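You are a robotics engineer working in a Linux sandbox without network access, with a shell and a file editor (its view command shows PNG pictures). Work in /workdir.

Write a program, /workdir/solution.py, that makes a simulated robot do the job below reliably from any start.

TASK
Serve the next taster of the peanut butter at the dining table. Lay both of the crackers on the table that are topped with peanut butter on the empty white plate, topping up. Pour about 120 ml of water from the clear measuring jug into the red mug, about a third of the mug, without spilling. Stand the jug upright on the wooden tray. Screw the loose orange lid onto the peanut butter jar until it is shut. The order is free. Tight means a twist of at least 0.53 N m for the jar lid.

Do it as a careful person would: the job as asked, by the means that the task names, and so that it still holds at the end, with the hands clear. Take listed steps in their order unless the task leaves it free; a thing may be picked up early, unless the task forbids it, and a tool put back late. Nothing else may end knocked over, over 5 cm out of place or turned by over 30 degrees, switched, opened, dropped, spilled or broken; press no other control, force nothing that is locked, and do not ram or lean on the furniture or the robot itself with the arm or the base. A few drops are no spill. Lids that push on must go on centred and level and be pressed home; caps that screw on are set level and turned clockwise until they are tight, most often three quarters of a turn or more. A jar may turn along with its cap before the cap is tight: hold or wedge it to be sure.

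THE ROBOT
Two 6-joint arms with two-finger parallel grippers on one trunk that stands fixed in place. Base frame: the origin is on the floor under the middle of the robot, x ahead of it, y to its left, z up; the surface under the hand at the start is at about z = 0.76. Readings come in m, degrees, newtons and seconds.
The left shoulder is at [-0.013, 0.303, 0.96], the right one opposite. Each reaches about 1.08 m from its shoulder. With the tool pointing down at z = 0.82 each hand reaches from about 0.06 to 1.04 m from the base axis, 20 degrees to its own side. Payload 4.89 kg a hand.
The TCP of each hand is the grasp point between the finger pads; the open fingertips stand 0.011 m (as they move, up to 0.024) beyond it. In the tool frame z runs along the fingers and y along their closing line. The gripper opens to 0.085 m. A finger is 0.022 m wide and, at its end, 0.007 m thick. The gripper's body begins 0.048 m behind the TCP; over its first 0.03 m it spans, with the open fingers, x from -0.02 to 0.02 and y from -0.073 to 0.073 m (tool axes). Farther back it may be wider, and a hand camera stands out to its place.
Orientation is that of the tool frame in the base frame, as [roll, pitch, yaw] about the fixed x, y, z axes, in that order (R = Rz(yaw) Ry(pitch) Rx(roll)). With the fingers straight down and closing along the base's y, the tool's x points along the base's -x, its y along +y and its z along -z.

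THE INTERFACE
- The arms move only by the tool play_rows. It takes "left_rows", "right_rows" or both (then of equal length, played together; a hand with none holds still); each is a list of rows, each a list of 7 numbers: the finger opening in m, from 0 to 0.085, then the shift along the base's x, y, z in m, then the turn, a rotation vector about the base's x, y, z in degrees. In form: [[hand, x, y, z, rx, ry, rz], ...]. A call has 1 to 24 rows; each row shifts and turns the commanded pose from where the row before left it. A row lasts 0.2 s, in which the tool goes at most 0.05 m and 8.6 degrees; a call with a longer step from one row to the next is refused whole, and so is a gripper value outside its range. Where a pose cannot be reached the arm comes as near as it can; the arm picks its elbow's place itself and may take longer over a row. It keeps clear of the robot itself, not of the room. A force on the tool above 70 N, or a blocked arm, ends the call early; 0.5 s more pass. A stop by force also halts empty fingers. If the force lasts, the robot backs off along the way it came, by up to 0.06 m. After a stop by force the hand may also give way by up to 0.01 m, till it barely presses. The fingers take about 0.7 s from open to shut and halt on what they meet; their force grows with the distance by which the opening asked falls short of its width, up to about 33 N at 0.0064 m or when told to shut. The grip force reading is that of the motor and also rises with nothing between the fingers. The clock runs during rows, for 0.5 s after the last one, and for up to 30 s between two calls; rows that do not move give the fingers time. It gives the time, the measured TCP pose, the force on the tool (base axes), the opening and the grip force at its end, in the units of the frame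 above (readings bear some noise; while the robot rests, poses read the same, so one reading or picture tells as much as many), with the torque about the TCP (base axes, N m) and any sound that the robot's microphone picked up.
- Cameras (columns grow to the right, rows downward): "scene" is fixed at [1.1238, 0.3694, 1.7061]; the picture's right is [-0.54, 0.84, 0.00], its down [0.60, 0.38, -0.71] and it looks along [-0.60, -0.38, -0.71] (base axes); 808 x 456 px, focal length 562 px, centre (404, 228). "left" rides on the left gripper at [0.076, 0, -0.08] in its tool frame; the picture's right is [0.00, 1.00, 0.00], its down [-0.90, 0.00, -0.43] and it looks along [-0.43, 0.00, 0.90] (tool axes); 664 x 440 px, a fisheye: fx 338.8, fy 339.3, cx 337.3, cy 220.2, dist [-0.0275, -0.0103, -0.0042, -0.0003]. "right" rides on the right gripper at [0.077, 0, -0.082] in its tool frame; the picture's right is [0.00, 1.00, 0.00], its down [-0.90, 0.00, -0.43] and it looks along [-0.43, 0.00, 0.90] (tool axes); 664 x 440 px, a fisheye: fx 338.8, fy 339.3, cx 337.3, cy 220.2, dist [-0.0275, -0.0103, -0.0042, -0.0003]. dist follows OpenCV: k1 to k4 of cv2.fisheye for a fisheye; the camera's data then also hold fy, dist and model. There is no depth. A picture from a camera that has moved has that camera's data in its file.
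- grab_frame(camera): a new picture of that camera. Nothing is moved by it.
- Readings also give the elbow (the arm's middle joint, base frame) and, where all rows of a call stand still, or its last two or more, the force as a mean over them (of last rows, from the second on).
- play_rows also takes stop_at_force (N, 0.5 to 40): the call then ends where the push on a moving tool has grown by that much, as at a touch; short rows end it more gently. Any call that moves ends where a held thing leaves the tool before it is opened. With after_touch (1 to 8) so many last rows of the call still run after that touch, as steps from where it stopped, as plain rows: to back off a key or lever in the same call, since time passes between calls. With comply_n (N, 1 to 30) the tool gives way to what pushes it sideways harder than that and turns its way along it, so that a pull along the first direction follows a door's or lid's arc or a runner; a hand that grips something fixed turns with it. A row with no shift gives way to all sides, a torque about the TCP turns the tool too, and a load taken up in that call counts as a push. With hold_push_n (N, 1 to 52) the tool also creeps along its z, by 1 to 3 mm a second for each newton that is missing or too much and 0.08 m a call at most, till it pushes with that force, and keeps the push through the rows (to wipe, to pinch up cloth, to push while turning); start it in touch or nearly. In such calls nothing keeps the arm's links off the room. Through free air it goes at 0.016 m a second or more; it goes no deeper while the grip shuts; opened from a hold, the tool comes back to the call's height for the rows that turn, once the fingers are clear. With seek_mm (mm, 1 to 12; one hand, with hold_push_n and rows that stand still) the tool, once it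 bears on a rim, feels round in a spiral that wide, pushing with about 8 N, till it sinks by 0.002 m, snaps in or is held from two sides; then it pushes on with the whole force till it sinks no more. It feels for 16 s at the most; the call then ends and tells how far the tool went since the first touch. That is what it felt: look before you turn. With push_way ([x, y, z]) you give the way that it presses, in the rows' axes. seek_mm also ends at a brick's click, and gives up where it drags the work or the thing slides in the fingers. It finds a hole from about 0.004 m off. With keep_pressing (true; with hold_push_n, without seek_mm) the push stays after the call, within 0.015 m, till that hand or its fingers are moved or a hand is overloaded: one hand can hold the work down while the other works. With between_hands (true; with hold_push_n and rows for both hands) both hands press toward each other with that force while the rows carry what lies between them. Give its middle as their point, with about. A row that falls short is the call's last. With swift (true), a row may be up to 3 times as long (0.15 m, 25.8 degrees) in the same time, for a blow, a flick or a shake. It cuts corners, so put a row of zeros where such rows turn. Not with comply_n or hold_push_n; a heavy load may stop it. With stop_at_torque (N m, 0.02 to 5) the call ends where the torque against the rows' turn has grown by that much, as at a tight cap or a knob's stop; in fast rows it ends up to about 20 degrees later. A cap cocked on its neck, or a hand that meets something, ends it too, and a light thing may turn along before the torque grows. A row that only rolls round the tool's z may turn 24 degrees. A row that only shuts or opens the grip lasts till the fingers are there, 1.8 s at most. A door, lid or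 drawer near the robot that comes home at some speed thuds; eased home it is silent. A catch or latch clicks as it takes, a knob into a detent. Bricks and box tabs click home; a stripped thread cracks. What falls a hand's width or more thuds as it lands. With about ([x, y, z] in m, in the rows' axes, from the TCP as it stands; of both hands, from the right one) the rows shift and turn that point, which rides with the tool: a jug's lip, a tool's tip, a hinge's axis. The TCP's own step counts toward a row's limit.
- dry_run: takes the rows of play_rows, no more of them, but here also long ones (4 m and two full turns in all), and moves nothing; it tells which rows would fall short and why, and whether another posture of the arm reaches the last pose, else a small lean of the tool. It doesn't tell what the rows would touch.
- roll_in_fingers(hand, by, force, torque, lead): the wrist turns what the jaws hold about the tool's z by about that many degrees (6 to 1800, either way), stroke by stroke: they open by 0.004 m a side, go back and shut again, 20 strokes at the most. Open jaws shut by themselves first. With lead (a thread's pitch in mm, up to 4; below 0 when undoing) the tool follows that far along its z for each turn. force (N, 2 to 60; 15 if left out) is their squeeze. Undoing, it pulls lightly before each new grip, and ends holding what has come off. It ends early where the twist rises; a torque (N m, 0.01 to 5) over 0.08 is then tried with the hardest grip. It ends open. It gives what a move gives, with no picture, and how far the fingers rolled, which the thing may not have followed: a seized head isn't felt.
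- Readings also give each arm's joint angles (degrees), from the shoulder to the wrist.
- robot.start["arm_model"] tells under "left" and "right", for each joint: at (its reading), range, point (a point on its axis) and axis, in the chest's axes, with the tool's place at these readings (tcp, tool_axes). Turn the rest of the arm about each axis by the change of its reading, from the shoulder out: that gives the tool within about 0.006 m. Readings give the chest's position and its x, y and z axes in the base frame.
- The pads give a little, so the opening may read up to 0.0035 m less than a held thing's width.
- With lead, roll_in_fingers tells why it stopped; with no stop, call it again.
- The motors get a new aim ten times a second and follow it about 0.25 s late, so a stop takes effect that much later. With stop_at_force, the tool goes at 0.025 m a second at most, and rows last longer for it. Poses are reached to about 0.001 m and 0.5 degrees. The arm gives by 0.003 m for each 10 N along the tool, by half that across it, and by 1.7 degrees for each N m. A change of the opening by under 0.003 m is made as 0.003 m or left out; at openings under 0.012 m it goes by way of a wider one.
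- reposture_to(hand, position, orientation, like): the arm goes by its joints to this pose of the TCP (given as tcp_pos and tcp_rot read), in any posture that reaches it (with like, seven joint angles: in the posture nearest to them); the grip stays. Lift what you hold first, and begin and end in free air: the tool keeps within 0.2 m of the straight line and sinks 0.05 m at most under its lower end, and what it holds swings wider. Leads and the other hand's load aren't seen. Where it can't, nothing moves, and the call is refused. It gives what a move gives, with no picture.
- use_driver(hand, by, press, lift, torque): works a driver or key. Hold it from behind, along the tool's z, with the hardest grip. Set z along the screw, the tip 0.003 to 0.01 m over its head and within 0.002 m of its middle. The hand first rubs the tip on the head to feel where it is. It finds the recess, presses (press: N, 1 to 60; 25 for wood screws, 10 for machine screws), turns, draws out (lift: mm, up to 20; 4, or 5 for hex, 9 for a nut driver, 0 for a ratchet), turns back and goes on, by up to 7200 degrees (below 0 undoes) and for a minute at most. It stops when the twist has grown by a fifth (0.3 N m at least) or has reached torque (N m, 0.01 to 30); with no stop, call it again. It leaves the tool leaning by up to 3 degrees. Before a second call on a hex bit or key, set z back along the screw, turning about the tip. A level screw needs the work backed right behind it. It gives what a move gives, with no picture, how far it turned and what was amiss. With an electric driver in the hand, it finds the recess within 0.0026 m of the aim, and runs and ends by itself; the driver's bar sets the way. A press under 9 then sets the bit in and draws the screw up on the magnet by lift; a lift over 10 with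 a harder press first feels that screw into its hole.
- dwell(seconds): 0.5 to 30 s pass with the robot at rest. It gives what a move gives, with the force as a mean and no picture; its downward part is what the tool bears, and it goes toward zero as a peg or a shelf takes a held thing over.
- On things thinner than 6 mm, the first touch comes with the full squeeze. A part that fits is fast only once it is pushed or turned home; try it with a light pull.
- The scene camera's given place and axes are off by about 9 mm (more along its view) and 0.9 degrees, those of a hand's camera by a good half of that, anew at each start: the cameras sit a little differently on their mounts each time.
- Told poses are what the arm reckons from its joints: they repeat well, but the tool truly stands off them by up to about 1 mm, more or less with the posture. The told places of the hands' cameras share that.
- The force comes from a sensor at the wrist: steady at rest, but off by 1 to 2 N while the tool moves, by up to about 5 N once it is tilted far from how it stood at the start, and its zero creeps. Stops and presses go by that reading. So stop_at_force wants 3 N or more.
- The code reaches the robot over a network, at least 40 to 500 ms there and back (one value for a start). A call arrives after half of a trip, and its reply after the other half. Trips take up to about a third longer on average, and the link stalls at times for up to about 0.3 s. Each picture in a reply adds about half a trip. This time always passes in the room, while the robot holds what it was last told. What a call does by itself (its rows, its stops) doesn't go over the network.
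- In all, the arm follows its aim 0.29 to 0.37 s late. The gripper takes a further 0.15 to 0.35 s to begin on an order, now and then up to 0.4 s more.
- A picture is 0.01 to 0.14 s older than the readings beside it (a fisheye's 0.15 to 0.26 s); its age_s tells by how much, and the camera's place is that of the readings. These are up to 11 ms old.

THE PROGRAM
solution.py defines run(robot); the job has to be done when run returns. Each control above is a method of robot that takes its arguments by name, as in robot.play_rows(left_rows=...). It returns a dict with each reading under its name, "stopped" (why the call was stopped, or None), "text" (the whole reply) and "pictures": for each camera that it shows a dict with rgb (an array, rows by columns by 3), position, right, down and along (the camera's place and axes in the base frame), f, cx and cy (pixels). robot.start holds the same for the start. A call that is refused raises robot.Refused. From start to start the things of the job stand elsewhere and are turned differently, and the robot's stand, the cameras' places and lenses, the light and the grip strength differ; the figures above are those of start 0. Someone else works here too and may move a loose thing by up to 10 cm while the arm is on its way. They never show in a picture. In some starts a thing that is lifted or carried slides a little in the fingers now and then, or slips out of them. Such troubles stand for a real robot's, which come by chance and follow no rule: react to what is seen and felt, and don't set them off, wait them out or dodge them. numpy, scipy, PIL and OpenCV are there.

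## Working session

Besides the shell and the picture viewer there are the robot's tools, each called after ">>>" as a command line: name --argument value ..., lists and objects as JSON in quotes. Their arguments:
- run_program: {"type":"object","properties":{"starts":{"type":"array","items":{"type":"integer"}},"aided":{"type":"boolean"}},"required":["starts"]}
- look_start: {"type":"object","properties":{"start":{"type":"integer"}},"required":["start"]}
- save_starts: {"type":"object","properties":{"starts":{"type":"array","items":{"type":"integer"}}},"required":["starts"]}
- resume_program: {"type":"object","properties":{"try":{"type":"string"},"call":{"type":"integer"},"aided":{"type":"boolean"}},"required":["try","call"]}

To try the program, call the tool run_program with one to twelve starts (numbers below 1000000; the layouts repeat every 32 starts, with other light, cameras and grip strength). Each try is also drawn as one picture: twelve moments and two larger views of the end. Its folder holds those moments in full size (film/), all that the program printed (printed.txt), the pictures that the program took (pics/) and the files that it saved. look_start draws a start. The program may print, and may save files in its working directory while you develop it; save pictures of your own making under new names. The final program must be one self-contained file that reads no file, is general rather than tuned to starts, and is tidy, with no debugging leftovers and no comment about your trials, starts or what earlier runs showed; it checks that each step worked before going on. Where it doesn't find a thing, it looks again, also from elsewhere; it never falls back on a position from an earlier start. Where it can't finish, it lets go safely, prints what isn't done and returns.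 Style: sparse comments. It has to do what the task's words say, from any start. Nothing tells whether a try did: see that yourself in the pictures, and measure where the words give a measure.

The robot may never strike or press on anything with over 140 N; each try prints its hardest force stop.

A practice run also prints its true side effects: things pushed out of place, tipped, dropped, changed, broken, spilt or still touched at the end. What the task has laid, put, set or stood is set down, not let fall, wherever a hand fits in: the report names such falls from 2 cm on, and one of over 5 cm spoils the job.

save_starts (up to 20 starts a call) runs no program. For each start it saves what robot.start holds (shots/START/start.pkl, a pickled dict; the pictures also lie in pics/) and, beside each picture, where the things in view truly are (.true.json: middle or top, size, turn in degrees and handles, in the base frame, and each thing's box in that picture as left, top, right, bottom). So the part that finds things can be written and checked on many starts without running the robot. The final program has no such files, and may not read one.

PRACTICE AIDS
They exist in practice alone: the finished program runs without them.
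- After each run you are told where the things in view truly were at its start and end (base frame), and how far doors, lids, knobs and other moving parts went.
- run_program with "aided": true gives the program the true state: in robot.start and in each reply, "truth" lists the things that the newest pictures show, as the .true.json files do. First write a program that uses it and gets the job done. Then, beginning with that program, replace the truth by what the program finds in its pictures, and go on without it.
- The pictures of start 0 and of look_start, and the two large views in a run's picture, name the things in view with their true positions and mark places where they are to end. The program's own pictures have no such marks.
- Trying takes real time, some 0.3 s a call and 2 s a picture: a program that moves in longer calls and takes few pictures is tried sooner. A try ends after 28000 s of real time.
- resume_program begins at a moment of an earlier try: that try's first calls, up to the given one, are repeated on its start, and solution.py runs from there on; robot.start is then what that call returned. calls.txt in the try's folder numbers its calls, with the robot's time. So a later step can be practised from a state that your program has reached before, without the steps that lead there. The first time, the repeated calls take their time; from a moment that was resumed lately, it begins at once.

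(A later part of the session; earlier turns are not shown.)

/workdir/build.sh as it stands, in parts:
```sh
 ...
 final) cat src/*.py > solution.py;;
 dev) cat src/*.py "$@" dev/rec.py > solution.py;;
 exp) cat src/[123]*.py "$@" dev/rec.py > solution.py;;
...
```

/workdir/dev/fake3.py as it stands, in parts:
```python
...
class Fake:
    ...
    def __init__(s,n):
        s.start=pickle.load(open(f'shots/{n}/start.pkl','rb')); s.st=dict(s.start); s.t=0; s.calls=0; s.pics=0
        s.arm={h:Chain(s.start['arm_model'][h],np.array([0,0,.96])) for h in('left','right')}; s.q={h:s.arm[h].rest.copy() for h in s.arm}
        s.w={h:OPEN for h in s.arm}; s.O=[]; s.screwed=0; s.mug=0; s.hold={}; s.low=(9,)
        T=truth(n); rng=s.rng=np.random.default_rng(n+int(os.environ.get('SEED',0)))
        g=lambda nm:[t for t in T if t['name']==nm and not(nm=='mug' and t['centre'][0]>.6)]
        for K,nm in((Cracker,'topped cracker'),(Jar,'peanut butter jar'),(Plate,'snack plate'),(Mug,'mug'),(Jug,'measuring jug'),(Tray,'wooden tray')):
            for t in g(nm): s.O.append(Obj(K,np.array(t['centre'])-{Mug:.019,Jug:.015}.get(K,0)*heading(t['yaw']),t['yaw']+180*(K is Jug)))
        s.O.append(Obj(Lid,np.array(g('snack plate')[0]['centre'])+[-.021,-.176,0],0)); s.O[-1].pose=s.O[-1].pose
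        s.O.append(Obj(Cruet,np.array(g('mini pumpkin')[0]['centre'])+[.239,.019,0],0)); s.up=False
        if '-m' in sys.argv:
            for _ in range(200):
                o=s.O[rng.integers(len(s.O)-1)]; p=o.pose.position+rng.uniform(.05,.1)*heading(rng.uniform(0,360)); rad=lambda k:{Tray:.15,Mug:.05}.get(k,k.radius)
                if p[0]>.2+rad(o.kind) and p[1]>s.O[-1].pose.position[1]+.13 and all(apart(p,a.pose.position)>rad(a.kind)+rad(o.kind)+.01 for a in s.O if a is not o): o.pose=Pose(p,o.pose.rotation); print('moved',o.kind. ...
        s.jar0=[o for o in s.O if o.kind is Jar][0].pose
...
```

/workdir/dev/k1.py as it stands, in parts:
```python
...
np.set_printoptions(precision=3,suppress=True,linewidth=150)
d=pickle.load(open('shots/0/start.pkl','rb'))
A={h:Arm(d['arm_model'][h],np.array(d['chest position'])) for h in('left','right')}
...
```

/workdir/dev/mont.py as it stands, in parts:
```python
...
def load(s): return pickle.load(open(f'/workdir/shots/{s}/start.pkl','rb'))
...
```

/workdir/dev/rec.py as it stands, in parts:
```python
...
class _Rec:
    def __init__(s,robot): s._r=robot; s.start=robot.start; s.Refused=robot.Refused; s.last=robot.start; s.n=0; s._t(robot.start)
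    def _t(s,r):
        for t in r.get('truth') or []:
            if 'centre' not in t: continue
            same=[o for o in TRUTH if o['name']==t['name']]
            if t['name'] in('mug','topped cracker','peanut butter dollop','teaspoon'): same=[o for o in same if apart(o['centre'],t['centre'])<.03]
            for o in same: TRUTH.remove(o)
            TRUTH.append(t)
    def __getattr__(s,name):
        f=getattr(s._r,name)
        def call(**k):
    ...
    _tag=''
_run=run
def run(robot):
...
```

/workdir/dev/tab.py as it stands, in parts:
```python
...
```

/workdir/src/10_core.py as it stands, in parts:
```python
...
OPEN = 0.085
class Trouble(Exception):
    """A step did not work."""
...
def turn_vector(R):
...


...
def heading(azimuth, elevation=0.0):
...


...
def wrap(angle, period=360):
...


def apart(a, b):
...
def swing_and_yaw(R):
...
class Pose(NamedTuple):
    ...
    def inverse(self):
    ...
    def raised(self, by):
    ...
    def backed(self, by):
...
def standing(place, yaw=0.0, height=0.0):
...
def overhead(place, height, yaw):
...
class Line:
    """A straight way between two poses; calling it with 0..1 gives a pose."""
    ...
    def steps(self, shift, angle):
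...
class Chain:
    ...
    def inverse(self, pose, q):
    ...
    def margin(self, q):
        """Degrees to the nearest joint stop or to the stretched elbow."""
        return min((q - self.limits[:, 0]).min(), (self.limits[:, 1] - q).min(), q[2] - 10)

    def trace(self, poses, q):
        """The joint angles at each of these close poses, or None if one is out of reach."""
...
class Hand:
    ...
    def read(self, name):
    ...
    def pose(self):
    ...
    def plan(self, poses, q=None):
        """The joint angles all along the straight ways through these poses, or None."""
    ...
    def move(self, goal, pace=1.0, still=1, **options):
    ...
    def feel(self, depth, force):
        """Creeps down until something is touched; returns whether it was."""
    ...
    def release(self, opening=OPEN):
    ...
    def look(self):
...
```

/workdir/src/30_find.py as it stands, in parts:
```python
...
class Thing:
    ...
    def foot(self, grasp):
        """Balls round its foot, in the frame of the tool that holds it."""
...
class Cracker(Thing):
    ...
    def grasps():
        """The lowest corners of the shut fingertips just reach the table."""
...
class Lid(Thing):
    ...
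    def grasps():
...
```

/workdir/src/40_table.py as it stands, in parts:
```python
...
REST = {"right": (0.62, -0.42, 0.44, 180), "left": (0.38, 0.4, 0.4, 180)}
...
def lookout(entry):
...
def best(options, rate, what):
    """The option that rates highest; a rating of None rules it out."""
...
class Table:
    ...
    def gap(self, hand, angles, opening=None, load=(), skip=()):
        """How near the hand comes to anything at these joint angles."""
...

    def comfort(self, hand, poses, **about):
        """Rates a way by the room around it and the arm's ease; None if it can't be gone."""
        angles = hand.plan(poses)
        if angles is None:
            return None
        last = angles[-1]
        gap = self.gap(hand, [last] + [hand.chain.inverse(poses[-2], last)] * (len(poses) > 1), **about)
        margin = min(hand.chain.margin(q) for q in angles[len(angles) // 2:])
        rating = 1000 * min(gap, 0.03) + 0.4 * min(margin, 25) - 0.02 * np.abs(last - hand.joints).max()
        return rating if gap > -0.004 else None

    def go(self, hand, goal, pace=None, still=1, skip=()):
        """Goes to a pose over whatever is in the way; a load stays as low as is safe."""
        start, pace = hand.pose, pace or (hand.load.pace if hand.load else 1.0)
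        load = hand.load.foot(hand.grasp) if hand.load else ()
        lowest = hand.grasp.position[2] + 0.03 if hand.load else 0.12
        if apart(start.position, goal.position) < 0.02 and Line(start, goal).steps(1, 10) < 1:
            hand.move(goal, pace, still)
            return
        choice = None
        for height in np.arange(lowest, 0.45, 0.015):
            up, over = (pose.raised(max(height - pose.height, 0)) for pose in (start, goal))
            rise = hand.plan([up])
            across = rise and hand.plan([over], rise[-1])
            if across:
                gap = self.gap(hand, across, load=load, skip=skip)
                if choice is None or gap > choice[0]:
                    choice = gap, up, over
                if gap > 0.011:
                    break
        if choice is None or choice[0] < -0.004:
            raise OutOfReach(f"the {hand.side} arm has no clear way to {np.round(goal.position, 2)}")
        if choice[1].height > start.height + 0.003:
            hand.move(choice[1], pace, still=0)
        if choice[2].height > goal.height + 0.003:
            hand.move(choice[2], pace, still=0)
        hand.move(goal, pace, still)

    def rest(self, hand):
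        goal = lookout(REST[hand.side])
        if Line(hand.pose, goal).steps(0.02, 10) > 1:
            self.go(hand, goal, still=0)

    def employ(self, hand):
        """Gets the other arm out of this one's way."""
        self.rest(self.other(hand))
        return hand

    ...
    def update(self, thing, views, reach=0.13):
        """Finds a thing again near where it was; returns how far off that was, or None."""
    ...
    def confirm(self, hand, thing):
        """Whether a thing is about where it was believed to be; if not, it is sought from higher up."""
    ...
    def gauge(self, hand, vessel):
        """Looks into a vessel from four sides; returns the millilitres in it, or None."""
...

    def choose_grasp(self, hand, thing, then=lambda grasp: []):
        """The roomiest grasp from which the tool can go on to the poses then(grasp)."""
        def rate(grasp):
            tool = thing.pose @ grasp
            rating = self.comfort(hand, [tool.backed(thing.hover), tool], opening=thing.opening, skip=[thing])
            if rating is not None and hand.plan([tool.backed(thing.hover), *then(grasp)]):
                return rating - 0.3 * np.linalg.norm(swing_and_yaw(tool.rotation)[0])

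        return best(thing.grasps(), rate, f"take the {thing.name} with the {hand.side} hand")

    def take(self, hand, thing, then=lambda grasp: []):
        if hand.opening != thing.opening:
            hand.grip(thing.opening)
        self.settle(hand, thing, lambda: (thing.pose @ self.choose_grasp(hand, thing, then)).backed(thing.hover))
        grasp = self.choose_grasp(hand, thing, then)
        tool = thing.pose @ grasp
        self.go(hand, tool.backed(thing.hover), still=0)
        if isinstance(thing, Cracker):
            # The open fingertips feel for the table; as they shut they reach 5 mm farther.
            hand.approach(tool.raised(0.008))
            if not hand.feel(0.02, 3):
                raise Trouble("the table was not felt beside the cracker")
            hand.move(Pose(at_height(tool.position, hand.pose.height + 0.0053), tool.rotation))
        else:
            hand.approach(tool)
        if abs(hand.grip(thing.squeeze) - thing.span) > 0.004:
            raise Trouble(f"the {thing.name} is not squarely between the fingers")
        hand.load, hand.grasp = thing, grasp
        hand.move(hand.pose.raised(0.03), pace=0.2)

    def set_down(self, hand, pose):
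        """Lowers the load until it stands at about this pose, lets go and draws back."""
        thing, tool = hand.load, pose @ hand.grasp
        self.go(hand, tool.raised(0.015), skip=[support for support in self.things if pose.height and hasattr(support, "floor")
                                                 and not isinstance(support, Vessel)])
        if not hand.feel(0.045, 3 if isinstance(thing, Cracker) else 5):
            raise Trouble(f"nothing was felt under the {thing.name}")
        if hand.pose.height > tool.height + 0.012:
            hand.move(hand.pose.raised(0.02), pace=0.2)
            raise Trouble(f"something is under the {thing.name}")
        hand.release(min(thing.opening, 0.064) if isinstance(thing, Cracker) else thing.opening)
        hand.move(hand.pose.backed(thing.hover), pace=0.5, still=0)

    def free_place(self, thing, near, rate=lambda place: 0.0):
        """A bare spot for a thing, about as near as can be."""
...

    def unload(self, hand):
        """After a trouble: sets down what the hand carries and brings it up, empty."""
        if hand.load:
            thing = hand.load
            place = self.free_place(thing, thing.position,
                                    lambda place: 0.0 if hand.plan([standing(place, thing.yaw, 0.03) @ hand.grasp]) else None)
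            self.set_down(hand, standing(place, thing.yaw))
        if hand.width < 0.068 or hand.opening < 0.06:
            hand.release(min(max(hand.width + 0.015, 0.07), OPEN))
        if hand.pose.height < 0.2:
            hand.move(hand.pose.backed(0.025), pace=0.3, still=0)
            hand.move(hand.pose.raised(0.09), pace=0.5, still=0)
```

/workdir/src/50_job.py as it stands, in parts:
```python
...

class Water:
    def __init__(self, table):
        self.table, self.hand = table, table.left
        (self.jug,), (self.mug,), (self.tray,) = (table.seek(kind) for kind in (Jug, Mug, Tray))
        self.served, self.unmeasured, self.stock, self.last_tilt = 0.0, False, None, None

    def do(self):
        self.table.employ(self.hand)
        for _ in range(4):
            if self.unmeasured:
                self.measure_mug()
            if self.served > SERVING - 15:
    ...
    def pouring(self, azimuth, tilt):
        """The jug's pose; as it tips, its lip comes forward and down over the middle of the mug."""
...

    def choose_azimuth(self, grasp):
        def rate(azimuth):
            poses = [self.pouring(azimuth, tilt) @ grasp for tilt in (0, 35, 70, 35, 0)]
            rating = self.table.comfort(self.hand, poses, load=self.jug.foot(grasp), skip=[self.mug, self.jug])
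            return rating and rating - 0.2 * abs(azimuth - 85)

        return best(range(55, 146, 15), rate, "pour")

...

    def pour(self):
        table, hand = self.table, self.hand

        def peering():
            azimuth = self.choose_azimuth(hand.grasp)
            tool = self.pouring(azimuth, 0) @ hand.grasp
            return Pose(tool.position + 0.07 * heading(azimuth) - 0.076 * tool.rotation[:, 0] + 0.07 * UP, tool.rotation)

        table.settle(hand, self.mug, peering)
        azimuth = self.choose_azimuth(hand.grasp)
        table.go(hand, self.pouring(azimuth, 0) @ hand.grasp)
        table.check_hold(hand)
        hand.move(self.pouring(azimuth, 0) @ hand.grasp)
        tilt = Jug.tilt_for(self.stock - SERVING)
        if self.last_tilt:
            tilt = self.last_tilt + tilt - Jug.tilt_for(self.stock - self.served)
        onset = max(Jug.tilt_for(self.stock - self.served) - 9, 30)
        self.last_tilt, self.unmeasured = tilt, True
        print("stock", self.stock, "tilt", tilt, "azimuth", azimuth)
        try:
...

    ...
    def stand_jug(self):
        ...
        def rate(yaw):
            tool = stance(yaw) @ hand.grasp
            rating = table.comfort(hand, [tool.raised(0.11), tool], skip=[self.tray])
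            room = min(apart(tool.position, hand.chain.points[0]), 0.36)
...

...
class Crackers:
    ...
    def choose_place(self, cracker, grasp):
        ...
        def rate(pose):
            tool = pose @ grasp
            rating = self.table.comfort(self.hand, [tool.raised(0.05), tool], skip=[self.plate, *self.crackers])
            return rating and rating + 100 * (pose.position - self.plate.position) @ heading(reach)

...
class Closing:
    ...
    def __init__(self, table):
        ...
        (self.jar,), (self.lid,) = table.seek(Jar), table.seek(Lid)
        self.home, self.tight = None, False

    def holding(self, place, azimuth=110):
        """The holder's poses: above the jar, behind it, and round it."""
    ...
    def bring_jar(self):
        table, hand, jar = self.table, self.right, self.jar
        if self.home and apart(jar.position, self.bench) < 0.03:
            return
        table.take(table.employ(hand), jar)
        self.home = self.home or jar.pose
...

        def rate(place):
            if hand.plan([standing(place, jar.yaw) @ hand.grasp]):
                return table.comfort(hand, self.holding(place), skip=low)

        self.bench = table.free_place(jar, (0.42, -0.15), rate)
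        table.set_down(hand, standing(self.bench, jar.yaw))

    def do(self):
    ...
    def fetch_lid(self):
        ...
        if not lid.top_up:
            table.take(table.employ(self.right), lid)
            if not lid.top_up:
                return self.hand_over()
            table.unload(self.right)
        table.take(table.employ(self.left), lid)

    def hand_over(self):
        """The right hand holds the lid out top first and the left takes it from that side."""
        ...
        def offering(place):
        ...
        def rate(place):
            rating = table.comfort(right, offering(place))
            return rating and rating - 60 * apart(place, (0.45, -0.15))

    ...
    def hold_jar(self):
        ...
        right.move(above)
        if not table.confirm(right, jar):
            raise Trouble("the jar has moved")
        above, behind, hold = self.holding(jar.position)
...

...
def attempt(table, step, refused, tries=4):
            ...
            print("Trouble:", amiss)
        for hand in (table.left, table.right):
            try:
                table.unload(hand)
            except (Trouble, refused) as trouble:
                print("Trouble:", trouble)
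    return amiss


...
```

```bash
cd /workdir; export OMP_NUM_THREADS=1 OPENBLAS_NUM_THREADS=1; python3 dev/fake3.py $(seq 0 15) > /tmp/o1 2>&1 & python3 dev/fake3.py $(seq 16 31) > /tmp/o2 2>&1; wait; cat /tmp/o1 /tmp/o2 | cut -c1-170
```

```text
Traceback (most recent call last):
  File "/workdir/dev/fake3.py", line 92, in <module>
    try: run(F)
         ~~~^^^
  File "src/50_job.py", line 383, in run
    amiss = attempt(table, step, robot.Refused)
  File "src/50_job.py", line 364, in attempt
    return step()
  File "src/50_job.py", line 23, in do
    self.pour()
    ~~~~~~~~~^^
  File "src/50_job.py", line 94, in pour
    self.tip(azimuth, tilt)
    ~~~~~~~~^^^^^^^^^^^^^^^
  File "src/50_job.py", line 106, in tip
    hand.sweep(lambda s: self.pouring(azimuth, now + s * (tilt - now)) @ hand.grasp, abs(tilt - now) / 3 + 0.1)
    ~~~~~~~~~~^^^^^^^^^^^^^^^^^^^^^^^^^^^^^^^^^^^^^^^^^^^^^^^^^^^^^^^^^^^^^^^^^^^^^^^^^^^^^^^^^^^^^^^^^^^^^^^^^
  File "src/10_core.py", line 288, in sweep
    if self.play(rows, **options):
       ~~~~~~~~~^^^^^^^^^^^^^^^^^
  File "src/10_core.py", line 261, in play
    reply = self.robot.play_rows(**{f"{self.side}_rows": rows}, **options)
  File "/workdir/dev/fake3.py", line 38, in play_rows
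    assert q is not None and s.arm[h].margin(q)>0,(h,p,q,s.q[h]); s.q[h]=q; tool=Pose(p,R)
           ^^^^^^^^^^^^^^^^^^^^^^^^^^^^^^^^^^^^^^
AssertionError: ('left', array([0.326, 0.06 , 0.999]), array([   5.888,  -16.265,  142.16 ,  127.168,   35.825, -178.448]), array([   8.308,  -15.056,  141.511,  130.622,
Traceback (most recent call last):
  File "src/50_job.py", line 93, in pour
    self.tip(azimuth, onset)
    ~~~~~~~~^^^^^^^^^^^^^^^^
  File "src/50_job.py", line 106, in tip
    hand.sweep(lambda s: self.pouring(azimuth, now + s * (tilt - now)) @ hand.grasp, abs(tilt - now) / 3 + 0.1)
    ~~~~~~~~~~^^^^^^^^^^^^^^^^^^^^^^^^^^^^^^^^^^^^^^^^^^^^^^^^^^^^^^^^^^^^^^^^^^^^^^^^^^^^^^^^^^^^^^^^^^^^^^^^^
  File "src/10_core.py", line 288, in sweep
    if self.play(rows, **options):
       ~~~~~~~~~^^^^^^^^^^^^^^^^^
  File "src/10_core.py", line 261, in play
    reply = self.robot.play_rows(**{f"{self.side}_rows": rows}, **options)
  File "/workdir/dev/fake3.py", line 38, in play_rows
    assert q is not None and s.arm[h].margin(q)>0,(h,p,q,s.q[h]); s.q[h]=q; tool=Pose(p,R)
           ^^^^^^^^^^^^^^^^^^^^^^^^^^^^^^^^^^^^^^
AssertionError: ('left', array([0.395, 0.078, 0.978]), array([   7.567,   -6.584,  132.164,  127.889,   48.181, -176.55 ]), array([   9.459,   -5.914,  131.401,  129.222,

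During handling of the above exception, another exception occurred:

Traceback (most recent call last):
  File "/workdir/dev/fake3.py", line 92, in <module>
    try: run(F)
         ~~~^^^
  File "src/50_job.py", line 383, in run
    amiss = attempt(table, step, robot.Refused)
  File "src/50_job.py", line 364, in attempt
    return step()
  File "src/50_job.py", line 23, in do
    self.pour()
    ~~~~~~~~~^^
  File "src/50_job.py", line 98, in pour
    self.tip(azimuth, onset)
    ~~~~~~~~^^^^^^^^^^^^^^^^
  File "src/50_job.py", line 106, in tip
    hand.sweep(lambda s: self.pouring(azimuth, now + s * (tilt - now)) @ hand.grasp, abs(tilt - now) / 3 + 0.1)
    ~~~~~~~~~~^^^^^^^^^^^^^^^^^^^^^^^^^^^^^^^^^^^^^^^^^^^^^^^^^^^^^^^^^^^^^^^^^^^^^^^^^^^^^^^^^^^^^^^^^^^^^^^^^
  File "src/10_core.py", line 288, in sweep
    if self.play(rows, **options):
       ~~~~~~~~~^^^^^^^^^^^^^^^^^
  File "src/10_core.py", line 261, in play
    reply = self.robot.play_rows(**{f"{self.side}_rows": rows}, **options)
  File "/workdir/dev/fake3.py", line 38, in play_rows
    assert q is not None and s.arm[h].margin(q)>0,(h,p,q,s.q[h]); s.q[h]=q; tool=Pose(p,R)
           ^^^^^^^^^^^^^^^^^^^^^^^^^^^^^^^^^^^^^^
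AssertionError: ('left', array([0.395, 0.075, 0.98 ]), array([   7.469,   -6.564,  132.238,  127.972,   47.213, -176.63 ]), array([   8.795,   -6.137,  131.691,  128.865,
> 0 time 458 calls 204 pics 41 cpu 6 jar 0.0 0 gap (0.019, 'right', array([ 0.56, -0.2 ,  0.81]), ['settle', 'go', 'move', 'sweep'])
> 1 time 450 calls 204 pics 41 cpu 6 jar 0.0 0 gap (0.019, 'right', array([ 0.6 , -0.22,  0.81]), ['settle', 'go', 'move', 'sweep'])
> 2 time 458 calls 205 pics 41 cpu 6 jar 0.0 0 gap (0.018, 'right', array([ 0.55, -0.24,  0.81]), ['settle', 'go', 'move', 'sweep'])
> 3 time 115 calls 55 pics 19 cpu 1 jar 0.0 0 gap (0.101, 'left', array([0.32, 0.04, 0.98]), ['pour', 'tip', 'sweep'])
> 4 time 444 calls 202 pics 41 cpu 6 jar 0.0 0 gap (0.02, 'right', array([ 0.52, -0.14,  0.81]), ['settle', 'go', 'move', 'sweep'])
> 5 time 454 calls 205 pics 41 cpu 6 jar 0.0 0 gap (0.025, 'right', array([ 0.64, -0.14,  0.82]), ['settle', 'go', 'move', 'sweep'])
> 6 time 450 calls 203 pics 41 cpu 6 jar 0.0 0 gap (0.019, 'right', array([ 0.59, -0.17,  0.81]), ['settle', 'go', 'move', 'sweep'])
> 7 time 444 calls 202 pics 41 cpu 6 jar 0.0 0 gap (0.019, 'right', array([ 0.61, -0.14,  0.81]), ['settle', 'go', 'move', 'sweep'])
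> 8 time 457 calls 206 pics 41 cpu 6 jar 0.0 0 gap (0.023, 'right', array([ 0.69, -0.19,  0.82]), ['settle', 'go', 'move', 'sweep'])
> 9 time 448 calls 203 pics 41 cpu 5 jar 0.0 0 gap (0.019, 'right', array([ 0.56, -0.24,  0.81]), ['settle', 'go', 'move', 'sweep'])
> 10 time 451 calls 204 pics 41 cpu 5 jar 0.0 0 gap (0.023, 'right', array([ 0.56, -0.19,  0.82]), ['settle', 'go', 'move', 'sweep'])
> 11 time 445 calls 201 pics 41 cpu 5 jar 0.0 0 gap (0.019, 'right', array([ 0.53, -0.15,  0.81]), ['settle', 'go', 'move', 'sweep'])
> 12 time 455 calls 205 pics 41 cpu 5 jar 0.0 0 gap (0.009, 'left', array([ 0.49, -0.06,  0.88]), ['take', 'approach', 'move', 'sweep'])
> 13 time 439 calls 200 pics 41 cpu 5 jar 0.0 0 gap (0.019, 'right', array([ 0.56, -0.19,  0.81]), ['settle', 'go', 'move', 'sweep'])
> 14 time 106 calls 53 pics 19 cpu 1 jar 0.0 0 gap (0.067, 'right', array([ 0.6 , -0.22,  0.96]), ['go', 'move', 'sweep'])
> 15 time 455 calls 206 pics 41 cpu 5 jar 0.0 0 gap (0.019, 'right', array([ 0.55, -0.17,  0.81]), ['settle', 'go', 'move', 'sweep'])
Traceback (most recent call last):
  File "/workdir/dev/fake3.py", line 92, in <module>
    try: run(F)
         ~~~^^^
  File "src/50_job.py", line 383, in run
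    amiss = attempt(table, step, robot.Refused)
  File "src/50_job.py", line 364, in attempt
    return step()
  File "src/50_job.py", line 23, in do
    self.pour()
    ~~~~~~~~~^^
  File "src/50_job.py", line 94, in pour
    self.tip(azimuth, tilt)
    ~~~~~~~~^^^^^^^^^^^^^^^
  File "src/50_job.py", line 106, in tip
    hand.sweep(lambda s: self.pouring(azimuth, now + s * (tilt - now)) @ hand.grasp, abs(tilt - now) / 3 + 0.1)
    ~~~~~~~~~~^^^^^^^^^^^^^^^^^^^^^^^^^^^^^^^^^^^^^^^^^^^^^^^^^^^^^^^^^^^^^^^^^^^^^^^^^^^^^^^^^^^^^^^^^^^^^^^^^
  File "src/10_core.py", line 288, in sweep
    if self.play(rows, **options):
       ~~~~~~~~~^^^^^^^^^^^^^^^^^
  File "src/10_core.py", line 261, in play
    reply = self.robot.play_rows(**{f"{self.side}_rows": rows}, **options)
  File "/workdir/dev/fake3.py", line 38, in play_rows
    assert q is not None and s.arm[h].margin(q)>0,(h,p,q,s.q[h]); s.q[h]=q; tool=Pose(p,R)
           ^^^^^^^^^^^^^^^^^^^^^^^^^^^^^^^^^^^^^^
AssertionError: ('left', array([0.329, 0.056, 0.999]), array([   6.714,  -15.003,  141.69 ,  129.084,   35.851, -177.057]), array([   9.09 ,  -13.832,  140.981,  132.266,
> 16 time 463 calls 205 pics 41 cpu 6 jar 0.0 0 gap (0.02, 'right', array([ 0.56, -0.24,  0.82]), ['settle', 'go', 'move', 'sweep'])
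> 17 time 126 calls 57 pics 19 cpu 1 jar 0.0 0 gap (0.101, 'left', array([0.33, 0.04, 0.98]), ['pour', 'tip', 'sweep'])
> 18 time 455 calls 205 pics 41 cpu 6 jar 0.0 0 gap (0.019, 'right', array([ 0.57, -0.15,  0.81]), ['settle', 'go', 'move', 'sweep'])
> 19 time 460 calls 205 pics 41 cpu 6 jar 0.0 0 gap (0.021, 'right', array([ 0.59, -0.21,  0.82]), ['settle', 'go', 'move', 'sweep'])
> 20 time 460 calls 205 pics 41 cpu 6 jar 0.0 0 gap (0.022, 'right', array([ 0.64, -0.21,  0.82]), ['settle', 'go', 'move', 'sweep'])
> 21 time 462 calls 206 pics 41 cpu 6 jar 0.0 0 gap (0.022, 'right', array([ 0.58, -0.16,  0.82]), ['settle', 'go', 'move', 'sweep'])
> 22 time 463 calls 205 pics 41 cpu 6 jar 0.0 0 gap (0.023, 'right', array([ 0.47, -0.2 ,  0.98]), ['fetch_lid', 'hand_over', 'move', 'sweep'])
> 23 time 457 calls 205 pics 41 cpu 6 jar 0.0 0 gap (-0.001, 'right', array([ 0.68, -0.52,  0.88]), ['set_down', 'go', 'move', 'sweep'])
> 24 time 486 calls 218 pics 42 cpu 6 jar 0.0 0 gap (0.022, 'right', array([ 0.63, -0.25,  0.82]), ['settle', 'go', 'move', 'sweep'])
> 25 time 443 calls 202 pics 41 cpu 5 jar 0.0 0 gap (0.021, 'right', array([ 0.64, -0.21,  0.82]), ['settle', 'go', 'move', 'sweep'])
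> 26 time 457 calls 205 pics 41 cpu 5 jar 0.0 0 gap (0.019, 'right', array([ 0.54, -0.16,  0.81]), ['settle', 'go', 'move', 'sweep'])
> 27 time 462 calls 207 pics 41 cpu 5 jar 0.0 0 gap (0.019, 'right', array([ 0.61, -0.19,  0.81]), ['settle', 'go', 'move', 'sweep'])
> 28 time 442 calls 202 pics 41 cpu 5 jar 0.0 0 gap (0.021, 'right', array([ 0.63, -0.2 ,  0.82]), ['settle', 'go', 'move', 'sweep'])
> 29 time 443 calls 201 pics 41 cpu 5 jar 0.0 0 gap (0.021, 'right', array([ 0.59, -0.16,  0.82]), ['settle', 'go', 'move', 'sweep'])
> 30 time 459 calls 204 pics 41 cpu 5 jar 0.0 0 gap (0.019, 'right', array([ 0.59, -0.17,  0.81]), ['settle', 'go', 'move', 'sweep'])
> 31 time 458 calls 207 pics 41 cpu 5 jar 0.0 0 gap (0.02, 'right', array([ 0.57, -0.17,  0.82]), ['settle', 'go', 'move', 'sweep'])
```

```bash
cd /workdir; python3 - <<'E'
import pickle
s=pickle.load(open('shots/0/start.pkl','rb')); print(s['arm_model']['left']['range'])
s=open('src/10_core.py').read()
s=s.replace('''        """Degrees to the nearest joint stop or to the stretched elbow."""
        return min((q - self.limits[:, 0]).min(), (self.limits[:, 1] - q).min(), q[2] - 10)''','''        """Degrees to the nearest joint stop or to the stretched or folded elbow."""
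        return min((q - self.limits[:, 0]).min(), (self.limits[:, 1] - q).min(), q[2] - 10, 158 - q[2])''')
open('src/10_core.py','w').write(s)

s=open('src/40_table.py').read()
a=s.index("    def comfort(self"); b=s.index("    def go(self")
s=s[:a]+'''    def comfort(self, hand, way, near, **about):
        """Rates the close poses `near`, reached by `way`, by room and ease; None rules them out."""
        lead = hand.plan([*way, near[0]])
        angles = lead and hand.chain.trace(near, lead[-1])
        if not angles or (gap := self.gap(hand, angles, **about)) < -0.004:
            return None
        margin = min(hand.chain.margin(q) for q in angles)
        return 1000 * min(gap, 0.03) + 0.4 * min(margin, 25) - 0.02 * np.abs(angles[0] - hand.joints).max()

'''+s[b:]
s=s.replace("def go(self, hand, goal, pace=None, still=1, skip=()):","def go(self, hand, goal, still=1):").replace("pace or (hand.load.pace if hand.load else 1.0)","hand.load.pace if hand.load else 1.0").replace("load=load, skip=skip)","load=load)").replace("gap > 0.011","gap > 0.009")
a=s.index("    def rest(self"); b=s.index("    def employ(self")
s=s[:a]+'''    def resting(self, hand):
        return Line(hand.pose, lookout(REST[hand.side])).steps(0.03, 10) < 1

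    def rest(self, hand):
        if not self.resting(hand):
            self.go(hand, lookout(REST[hand.side]), still=0)

'''+s[b:]
a=s.index("    def choose_grasp(self"); b=s.index("        if hand.opening != thing.opening")
s=s[:a]+'''    def choose_grasp(self, hand, thing, then=None):
        """The roomiest grasp; then(grasp, hover) rates what is to be done with it."""
        def rate(grasp):
            tool = thing.pose @ grasp
            hover = tool.backed(thing.hover)
            here = self.comfort(hand, [], [hover, tool.backed(0.04), tool], opening=thing.opening, skip=[thing])
            later = 0.0 if here is None or then is None else then(grasp, hover)
            if here is not None and later is not None:
                return here + later - 0.3 * np.linalg.norm(swing_and_yaw(tool.rotation)[0])

        return best(thing.grasps(), rate, f"take the {thing.name} with the {hand.side} hand")

    def take(self, hand, thing, then=None):
        self.employ(hand)
'''+s[b:]
a=s.index("        self.go(hand, tool.raised(0.015)"); b=s.index("        if not hand.feel(0.045")
s=s[:a]+"        self.go(hand, tool.raised(0.015))\n"+s[b:]
a=s.index("    def unload(self")
s=s[:a]+'''    def put_aside(self, hand, near, yaws=None):
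        thing = hand.load

        def rate(place, yaw):
            tool = standing(place, yaw) @ hand.grasp
            rating = self.comfort(hand, [], [tool.raised(0.05), tool])
            return rating and rating - 0.1 * abs(wrap(yaw - thing.yaw))

        place = self.free_place(thing, near, lambda place: hand.plan([overhead(place, 0.15, 180)]) and 0.0)
        yaw = best(thing.yaw + np.arange(0, 360, 30), lambda yaw: rate(place, yaw), f"set the {thing.name} down")
        self.set_down(hand, standing(place, yaw))

    def bring_to_left(self, thing, then=None):
        """The right hand passes on what the left cannot take where it is."""
        try:
            self.choose_grasp(self.left, thing, then)
        except OutOfReach:
            self.take(self.right, thing)
            self.put_aside(self.right, (0.38, -0.14))

    def withdraw(self, hand):
        if not hand.load and hand.opening < 0.06:
            hand.release(min(max(hand.width + 0.015, 0.07), OPEN))
        if not hand.load and not self.resting(hand):
            hand.move(hand.pose.backed(0.03), pace=0.3, still=0)
            hand.move(hand.pose.raised(np.clip(0.2 - hand.pose.height, 0.01, 0.11)), pace=0.5, still=0)

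    def recover(self):
        """After a trouble: both hands come free, and what they carry is set down."""
        self.withdraw(self.left)
        if not self.resting(self.right):
            self.rest(self.left)
            self.withdraw(self.right)
        for hand in (self.right, self.left):
            if hand.load:
                self.put_aside(self.employ(hand), hand.load.position)
'''
s=s.replace("def put_aside(self, hand, near, yaws=None)","def put_aside(self, hand, near)")
open('src/40_table.py','w').write(s)

s=open('src/50_job.py').read()
a=s.index("    def choose_azimuth("); b=s.index("    def pour(self")
s=s[:a]+'''    def rate_pour(self, azimuth, grasp, way=()):
        poses = [self.pouring(azimuth, tilt) @ grasp for tilt in range(0, 73, 12)]
        rating = self.table.comfort(self.hand, way, poses, load=self.jug.foot(grasp), skip=[self.mug, self.jug])
        return rating and rating - 0.2 * abs(azimuth - 85)

    def choose_azimuth(self):
        return best(self.AZIMUTHS, lambda azimuth: self.rate_pour(azimuth, self.hand.grasp), "pour")

    def take_jug(self):
        def then(grasp, hover):
            ratings = [self.rate_pour(azimuth, grasp, [hover]) for azimuth in self.AZIMUTHS]
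            return max(filter(None, ratings), default=None)

        table, jug = self.table, self.jug
        table.bring_to_left(jug, then)
        if self.stock is None:
            self.stock = table.gauge(table.employ(self.hand), jug)
        if self.stock is None:
            raise Trouble("the water in the jug was not seen")
        table.take(self.hand, jug, then)

'''+s[b:]
s=s.replace("class Water:\n","class Water:\n    AZIMUTHS = range(40, 146, 15)   # the ways in which the spout may point\n\n").replace("self.choose_azimuth(hand.grasp)","self.choose_azimuth()")
s=s.replace("table.comfort(hand, [tool.raised(0.11), tool], skip=[self.tray])","table.comfort(hand, [], [tool.raised(0.11), tool], skip=[self.tray])")
s=s.replace("self.table.comfort(self.hand, [tool.raised(0.05), tool], skip","self.table.comfort(self.hand, [], [tool.raised(0.05), tool], skip")
s=s.replace("table.comfort(hand, self.holding(place), skip=low)","table.comfort(hand, [], self.holding(place), skip=low)")
s=s.replace("rating = table.comfort(right, offering(place))","halfway, offer = offering(place)\n            rating = table.comfort(right, [halfway], [offer, offer.backed(0.06)])")
s=s.replace('''        def rate(grasp):
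            tool = self.home @ grasp
            return table.comfort(hand, [tool.raised(0.03), tool], skip=[jar])

        table.take(table.employ(hand), jar, lambda grasp: [self.home @ grasp])''','''        def then(grasp, hover):
            tool = self.home @ grasp
            return table.comfort(hand, [hover], [tool.raised(0.04), tool, tool.backed(jar.hover)], skip=[jar])

        table.take(hand, jar, then)''')
s=s.replace("table.take(table.employ(hand), jar)","table.take(hand, jar)")
s=s.replace('''        if self.home and apart(jar.position, self.bench) < 0.03:
            return
''','''        if self.bench is not None:
            return
''').replace('''        self.bench = table.free_place(jar, (0.42, -0.15), rate)
        table.set_down(hand, standing(self.bench, jar.yaw))''','''        bench = table.free_place(jar, (0.42, -0.15), rate)
        table.set_down(hand, standing(bench, jar.yaw))
        self.bench = bench''').replace("self.home, self.tight = None, False","self.home, self.bench, self.tight = None, None, False")
s=s.replace('''            table.take(table.employ(self.right), lid)
            if not lid.top_up:
                return self.hand_over()
            table.unload(self.right)
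        table.take(table.employ(self.left), lid)''','''            table.take(self.right, lid)
            if not lid.top_up:
                return self.hand_over()
            table.put_aside(self.right, (0.45, -0.1))
        table.bring_to_left(lid)
        table.take(self.left, lid)''')
s=s.replace('''        if not table.confirm(right, jar):
            raise Trouble("the jar has moved")''','''        if table.update(jar, [right.look()], 0.03) is None:
            self.bench = None
            raise Trouble("the jar is not where it was stood")''')
s=s.replace('''        for hand in (table.left, table.right):
            try:
                table.unload(hand)
            except (Trouble, refused) as trouble:
                print("Trouble:", trouble)''','''        try:
            table.recover()
        except (Trouble, refused) as trouble:
            print("Trouble:", trouble)''')
open('src/50_job.py','w').write(s)

s=open('dev/rec.py').read()
a=s.index("_run=run")
s=s[:a]+'''_print=print; _F=open('log.txt','w'); _RB=[]
def print(*a,**k):
    t=_RB[0].last.get('clock',0) if _RB else 0
    a=[round(float(x),4) if isinstance(x,float) else x for x in a]
    _print(f'{_RB[0].n if _RB else 0:4d} {t:6.1f}',*a,file=_F,flush=True)
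    if str(a[0]).startswith(('Trouble','Not done','served')): _print(_RB[0].n,*a)
_NM={'cracker':'topped cracker','lid':'jar lid','jar':'peanut butter jar','plate':'snack plate','red mug':'mug','jug':'measuring jug','tray':'wooden tray','cruet stand':'pine cone'}
def _err(th):
    T=[t for t in _RB[0].now if t['name']==_NM[th.name]]
    if not T: return ''
    ax=lambda t:np.array(t['centre'])-{'mug':.019,'measuring jug':.015}.get(t['name'],0)*heading(t['yaw'])
    t=min(T,key=lambda t:apart(ax(t),th.position)); e=((th.position-ax(t))[:2]*1e3).round(1)
    return f'err {e} '+(f'{wrap(th.yaw-t["yaw"]-180*(th.name=="jug"),th.period):.1f}' if th.period else '')+(' BIG' if np.hypot(*e)>6 else '')
def _hook(cls,name,after):
    f=getattr(cls,name)
    def g(s,*a,**k):
        pre=getattr(a[0],'grasp',None) if a else None
        r=f(s,*a,**k); after(s,a,r,pre); return r
    setattr(cls,name,g)
if 'Table' in globals():
    _hook(Table,'update',lambda s,a,r,p:print('update',a[0].name,a[0].position[:2],'off',r,'rating',round(a[0].rating,2),_err(a[0])))
    _hook(Table,'seek',lambda s,a,r,p:[print('seek',t.name,t.position[:2],round(t.rating,2),_err(t)) for t in r])
    _hook(Table,'survey',lambda s,a,r,p:print('mount',a[0].side,a[0].mount*[1e3,1e3,1e3,1,1,1]))
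    _hook(Table,'take',lambda s,a,r,p:print('took',a[1].name,a[0].side,'yaw',round(a[0].yaw),'lean',round(np.linalg.norm(swing_and_yaw(a[0].pose.rotation)[0])),'w',a[0].width,'h',a[0].pose.height))
    _hook(Table,'gauge',lambda s,a,r,p:print('gauge',a[1].name,r,a[1].level,round(a[1].step,2),_err(a[1])))
    _hook(Table,'check_hold',lambda s,a,r,p:print('hold',a[0].load.name,a[0].side,((a[0].grasp.inverse@p).position*1e3).round(1),turn_vector((a[0].grasp.inverse@p).rotation).round(1)))
    _hook(Hand,'feel',lambda s,a,r,p:print('feel',s.load and s.load.name,r,'h',s.pose.height,'foot',s.load and (s.pose@s.grasp.inverse).height))
_run=run
def run(robot):
    np.set_printoptions(precision=4,suppress=True,linewidth=170)
    _RB.append(_Rec(robot))
    try: _run(_RB[0])
    except Exception: _tb.print_exc(file=_sys.stdout)
    finally: print('end'); _pk.dump(dict(log=_LOG,model=robot.start.get('arm_model')),open('log.pkl','wb'))
'''
s=s.replace("    def _t(s,r):\n","    now=[]\n    def _t(s,r):\n").replace("            TRUTH.append(t)\n","            TRUTH.append(t)\n        s.now=TRUTH\n")
open('dev/rec.py','w').write(s)
E
export OMP_NUM_THREADS=1 OPENBLAS_NUM_THREADS=1; python3 dev/fake3.py $(seq 0 15) -t > /tmp/o1 2>&1 & python3 dev/fake3.py $(seq 16 31) -t > /tmp/o2 2>&1; wait; cat /tmp/o1 /tmp/o2 | cut -c1-170 | grep -v "gap (0.0[12]" | tail -40
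```

```text
[[-170.0, 170.0], [-95.0, 112.0], [0.0, 0.0], [2.0, 164.0], [-66.0, 273.0], [-170.0, 170.0], [-175.0, 175.0]]
> 12 time 557 calls 242 pics 49 cpu 6 jar 0.0 0 gap (0.009, 'left', array([ 0.49, -0.06,  0.88]), ['take', 'approach', 'move', 'sweep'])
> 14 time 559 calls 243 pics 49 cpu 6 jar 0.0 0 gap (0.003, 'right', array([ 0.45, -0.12,  0.96]), ['hold_jar', 'move', 'sweep'])
```

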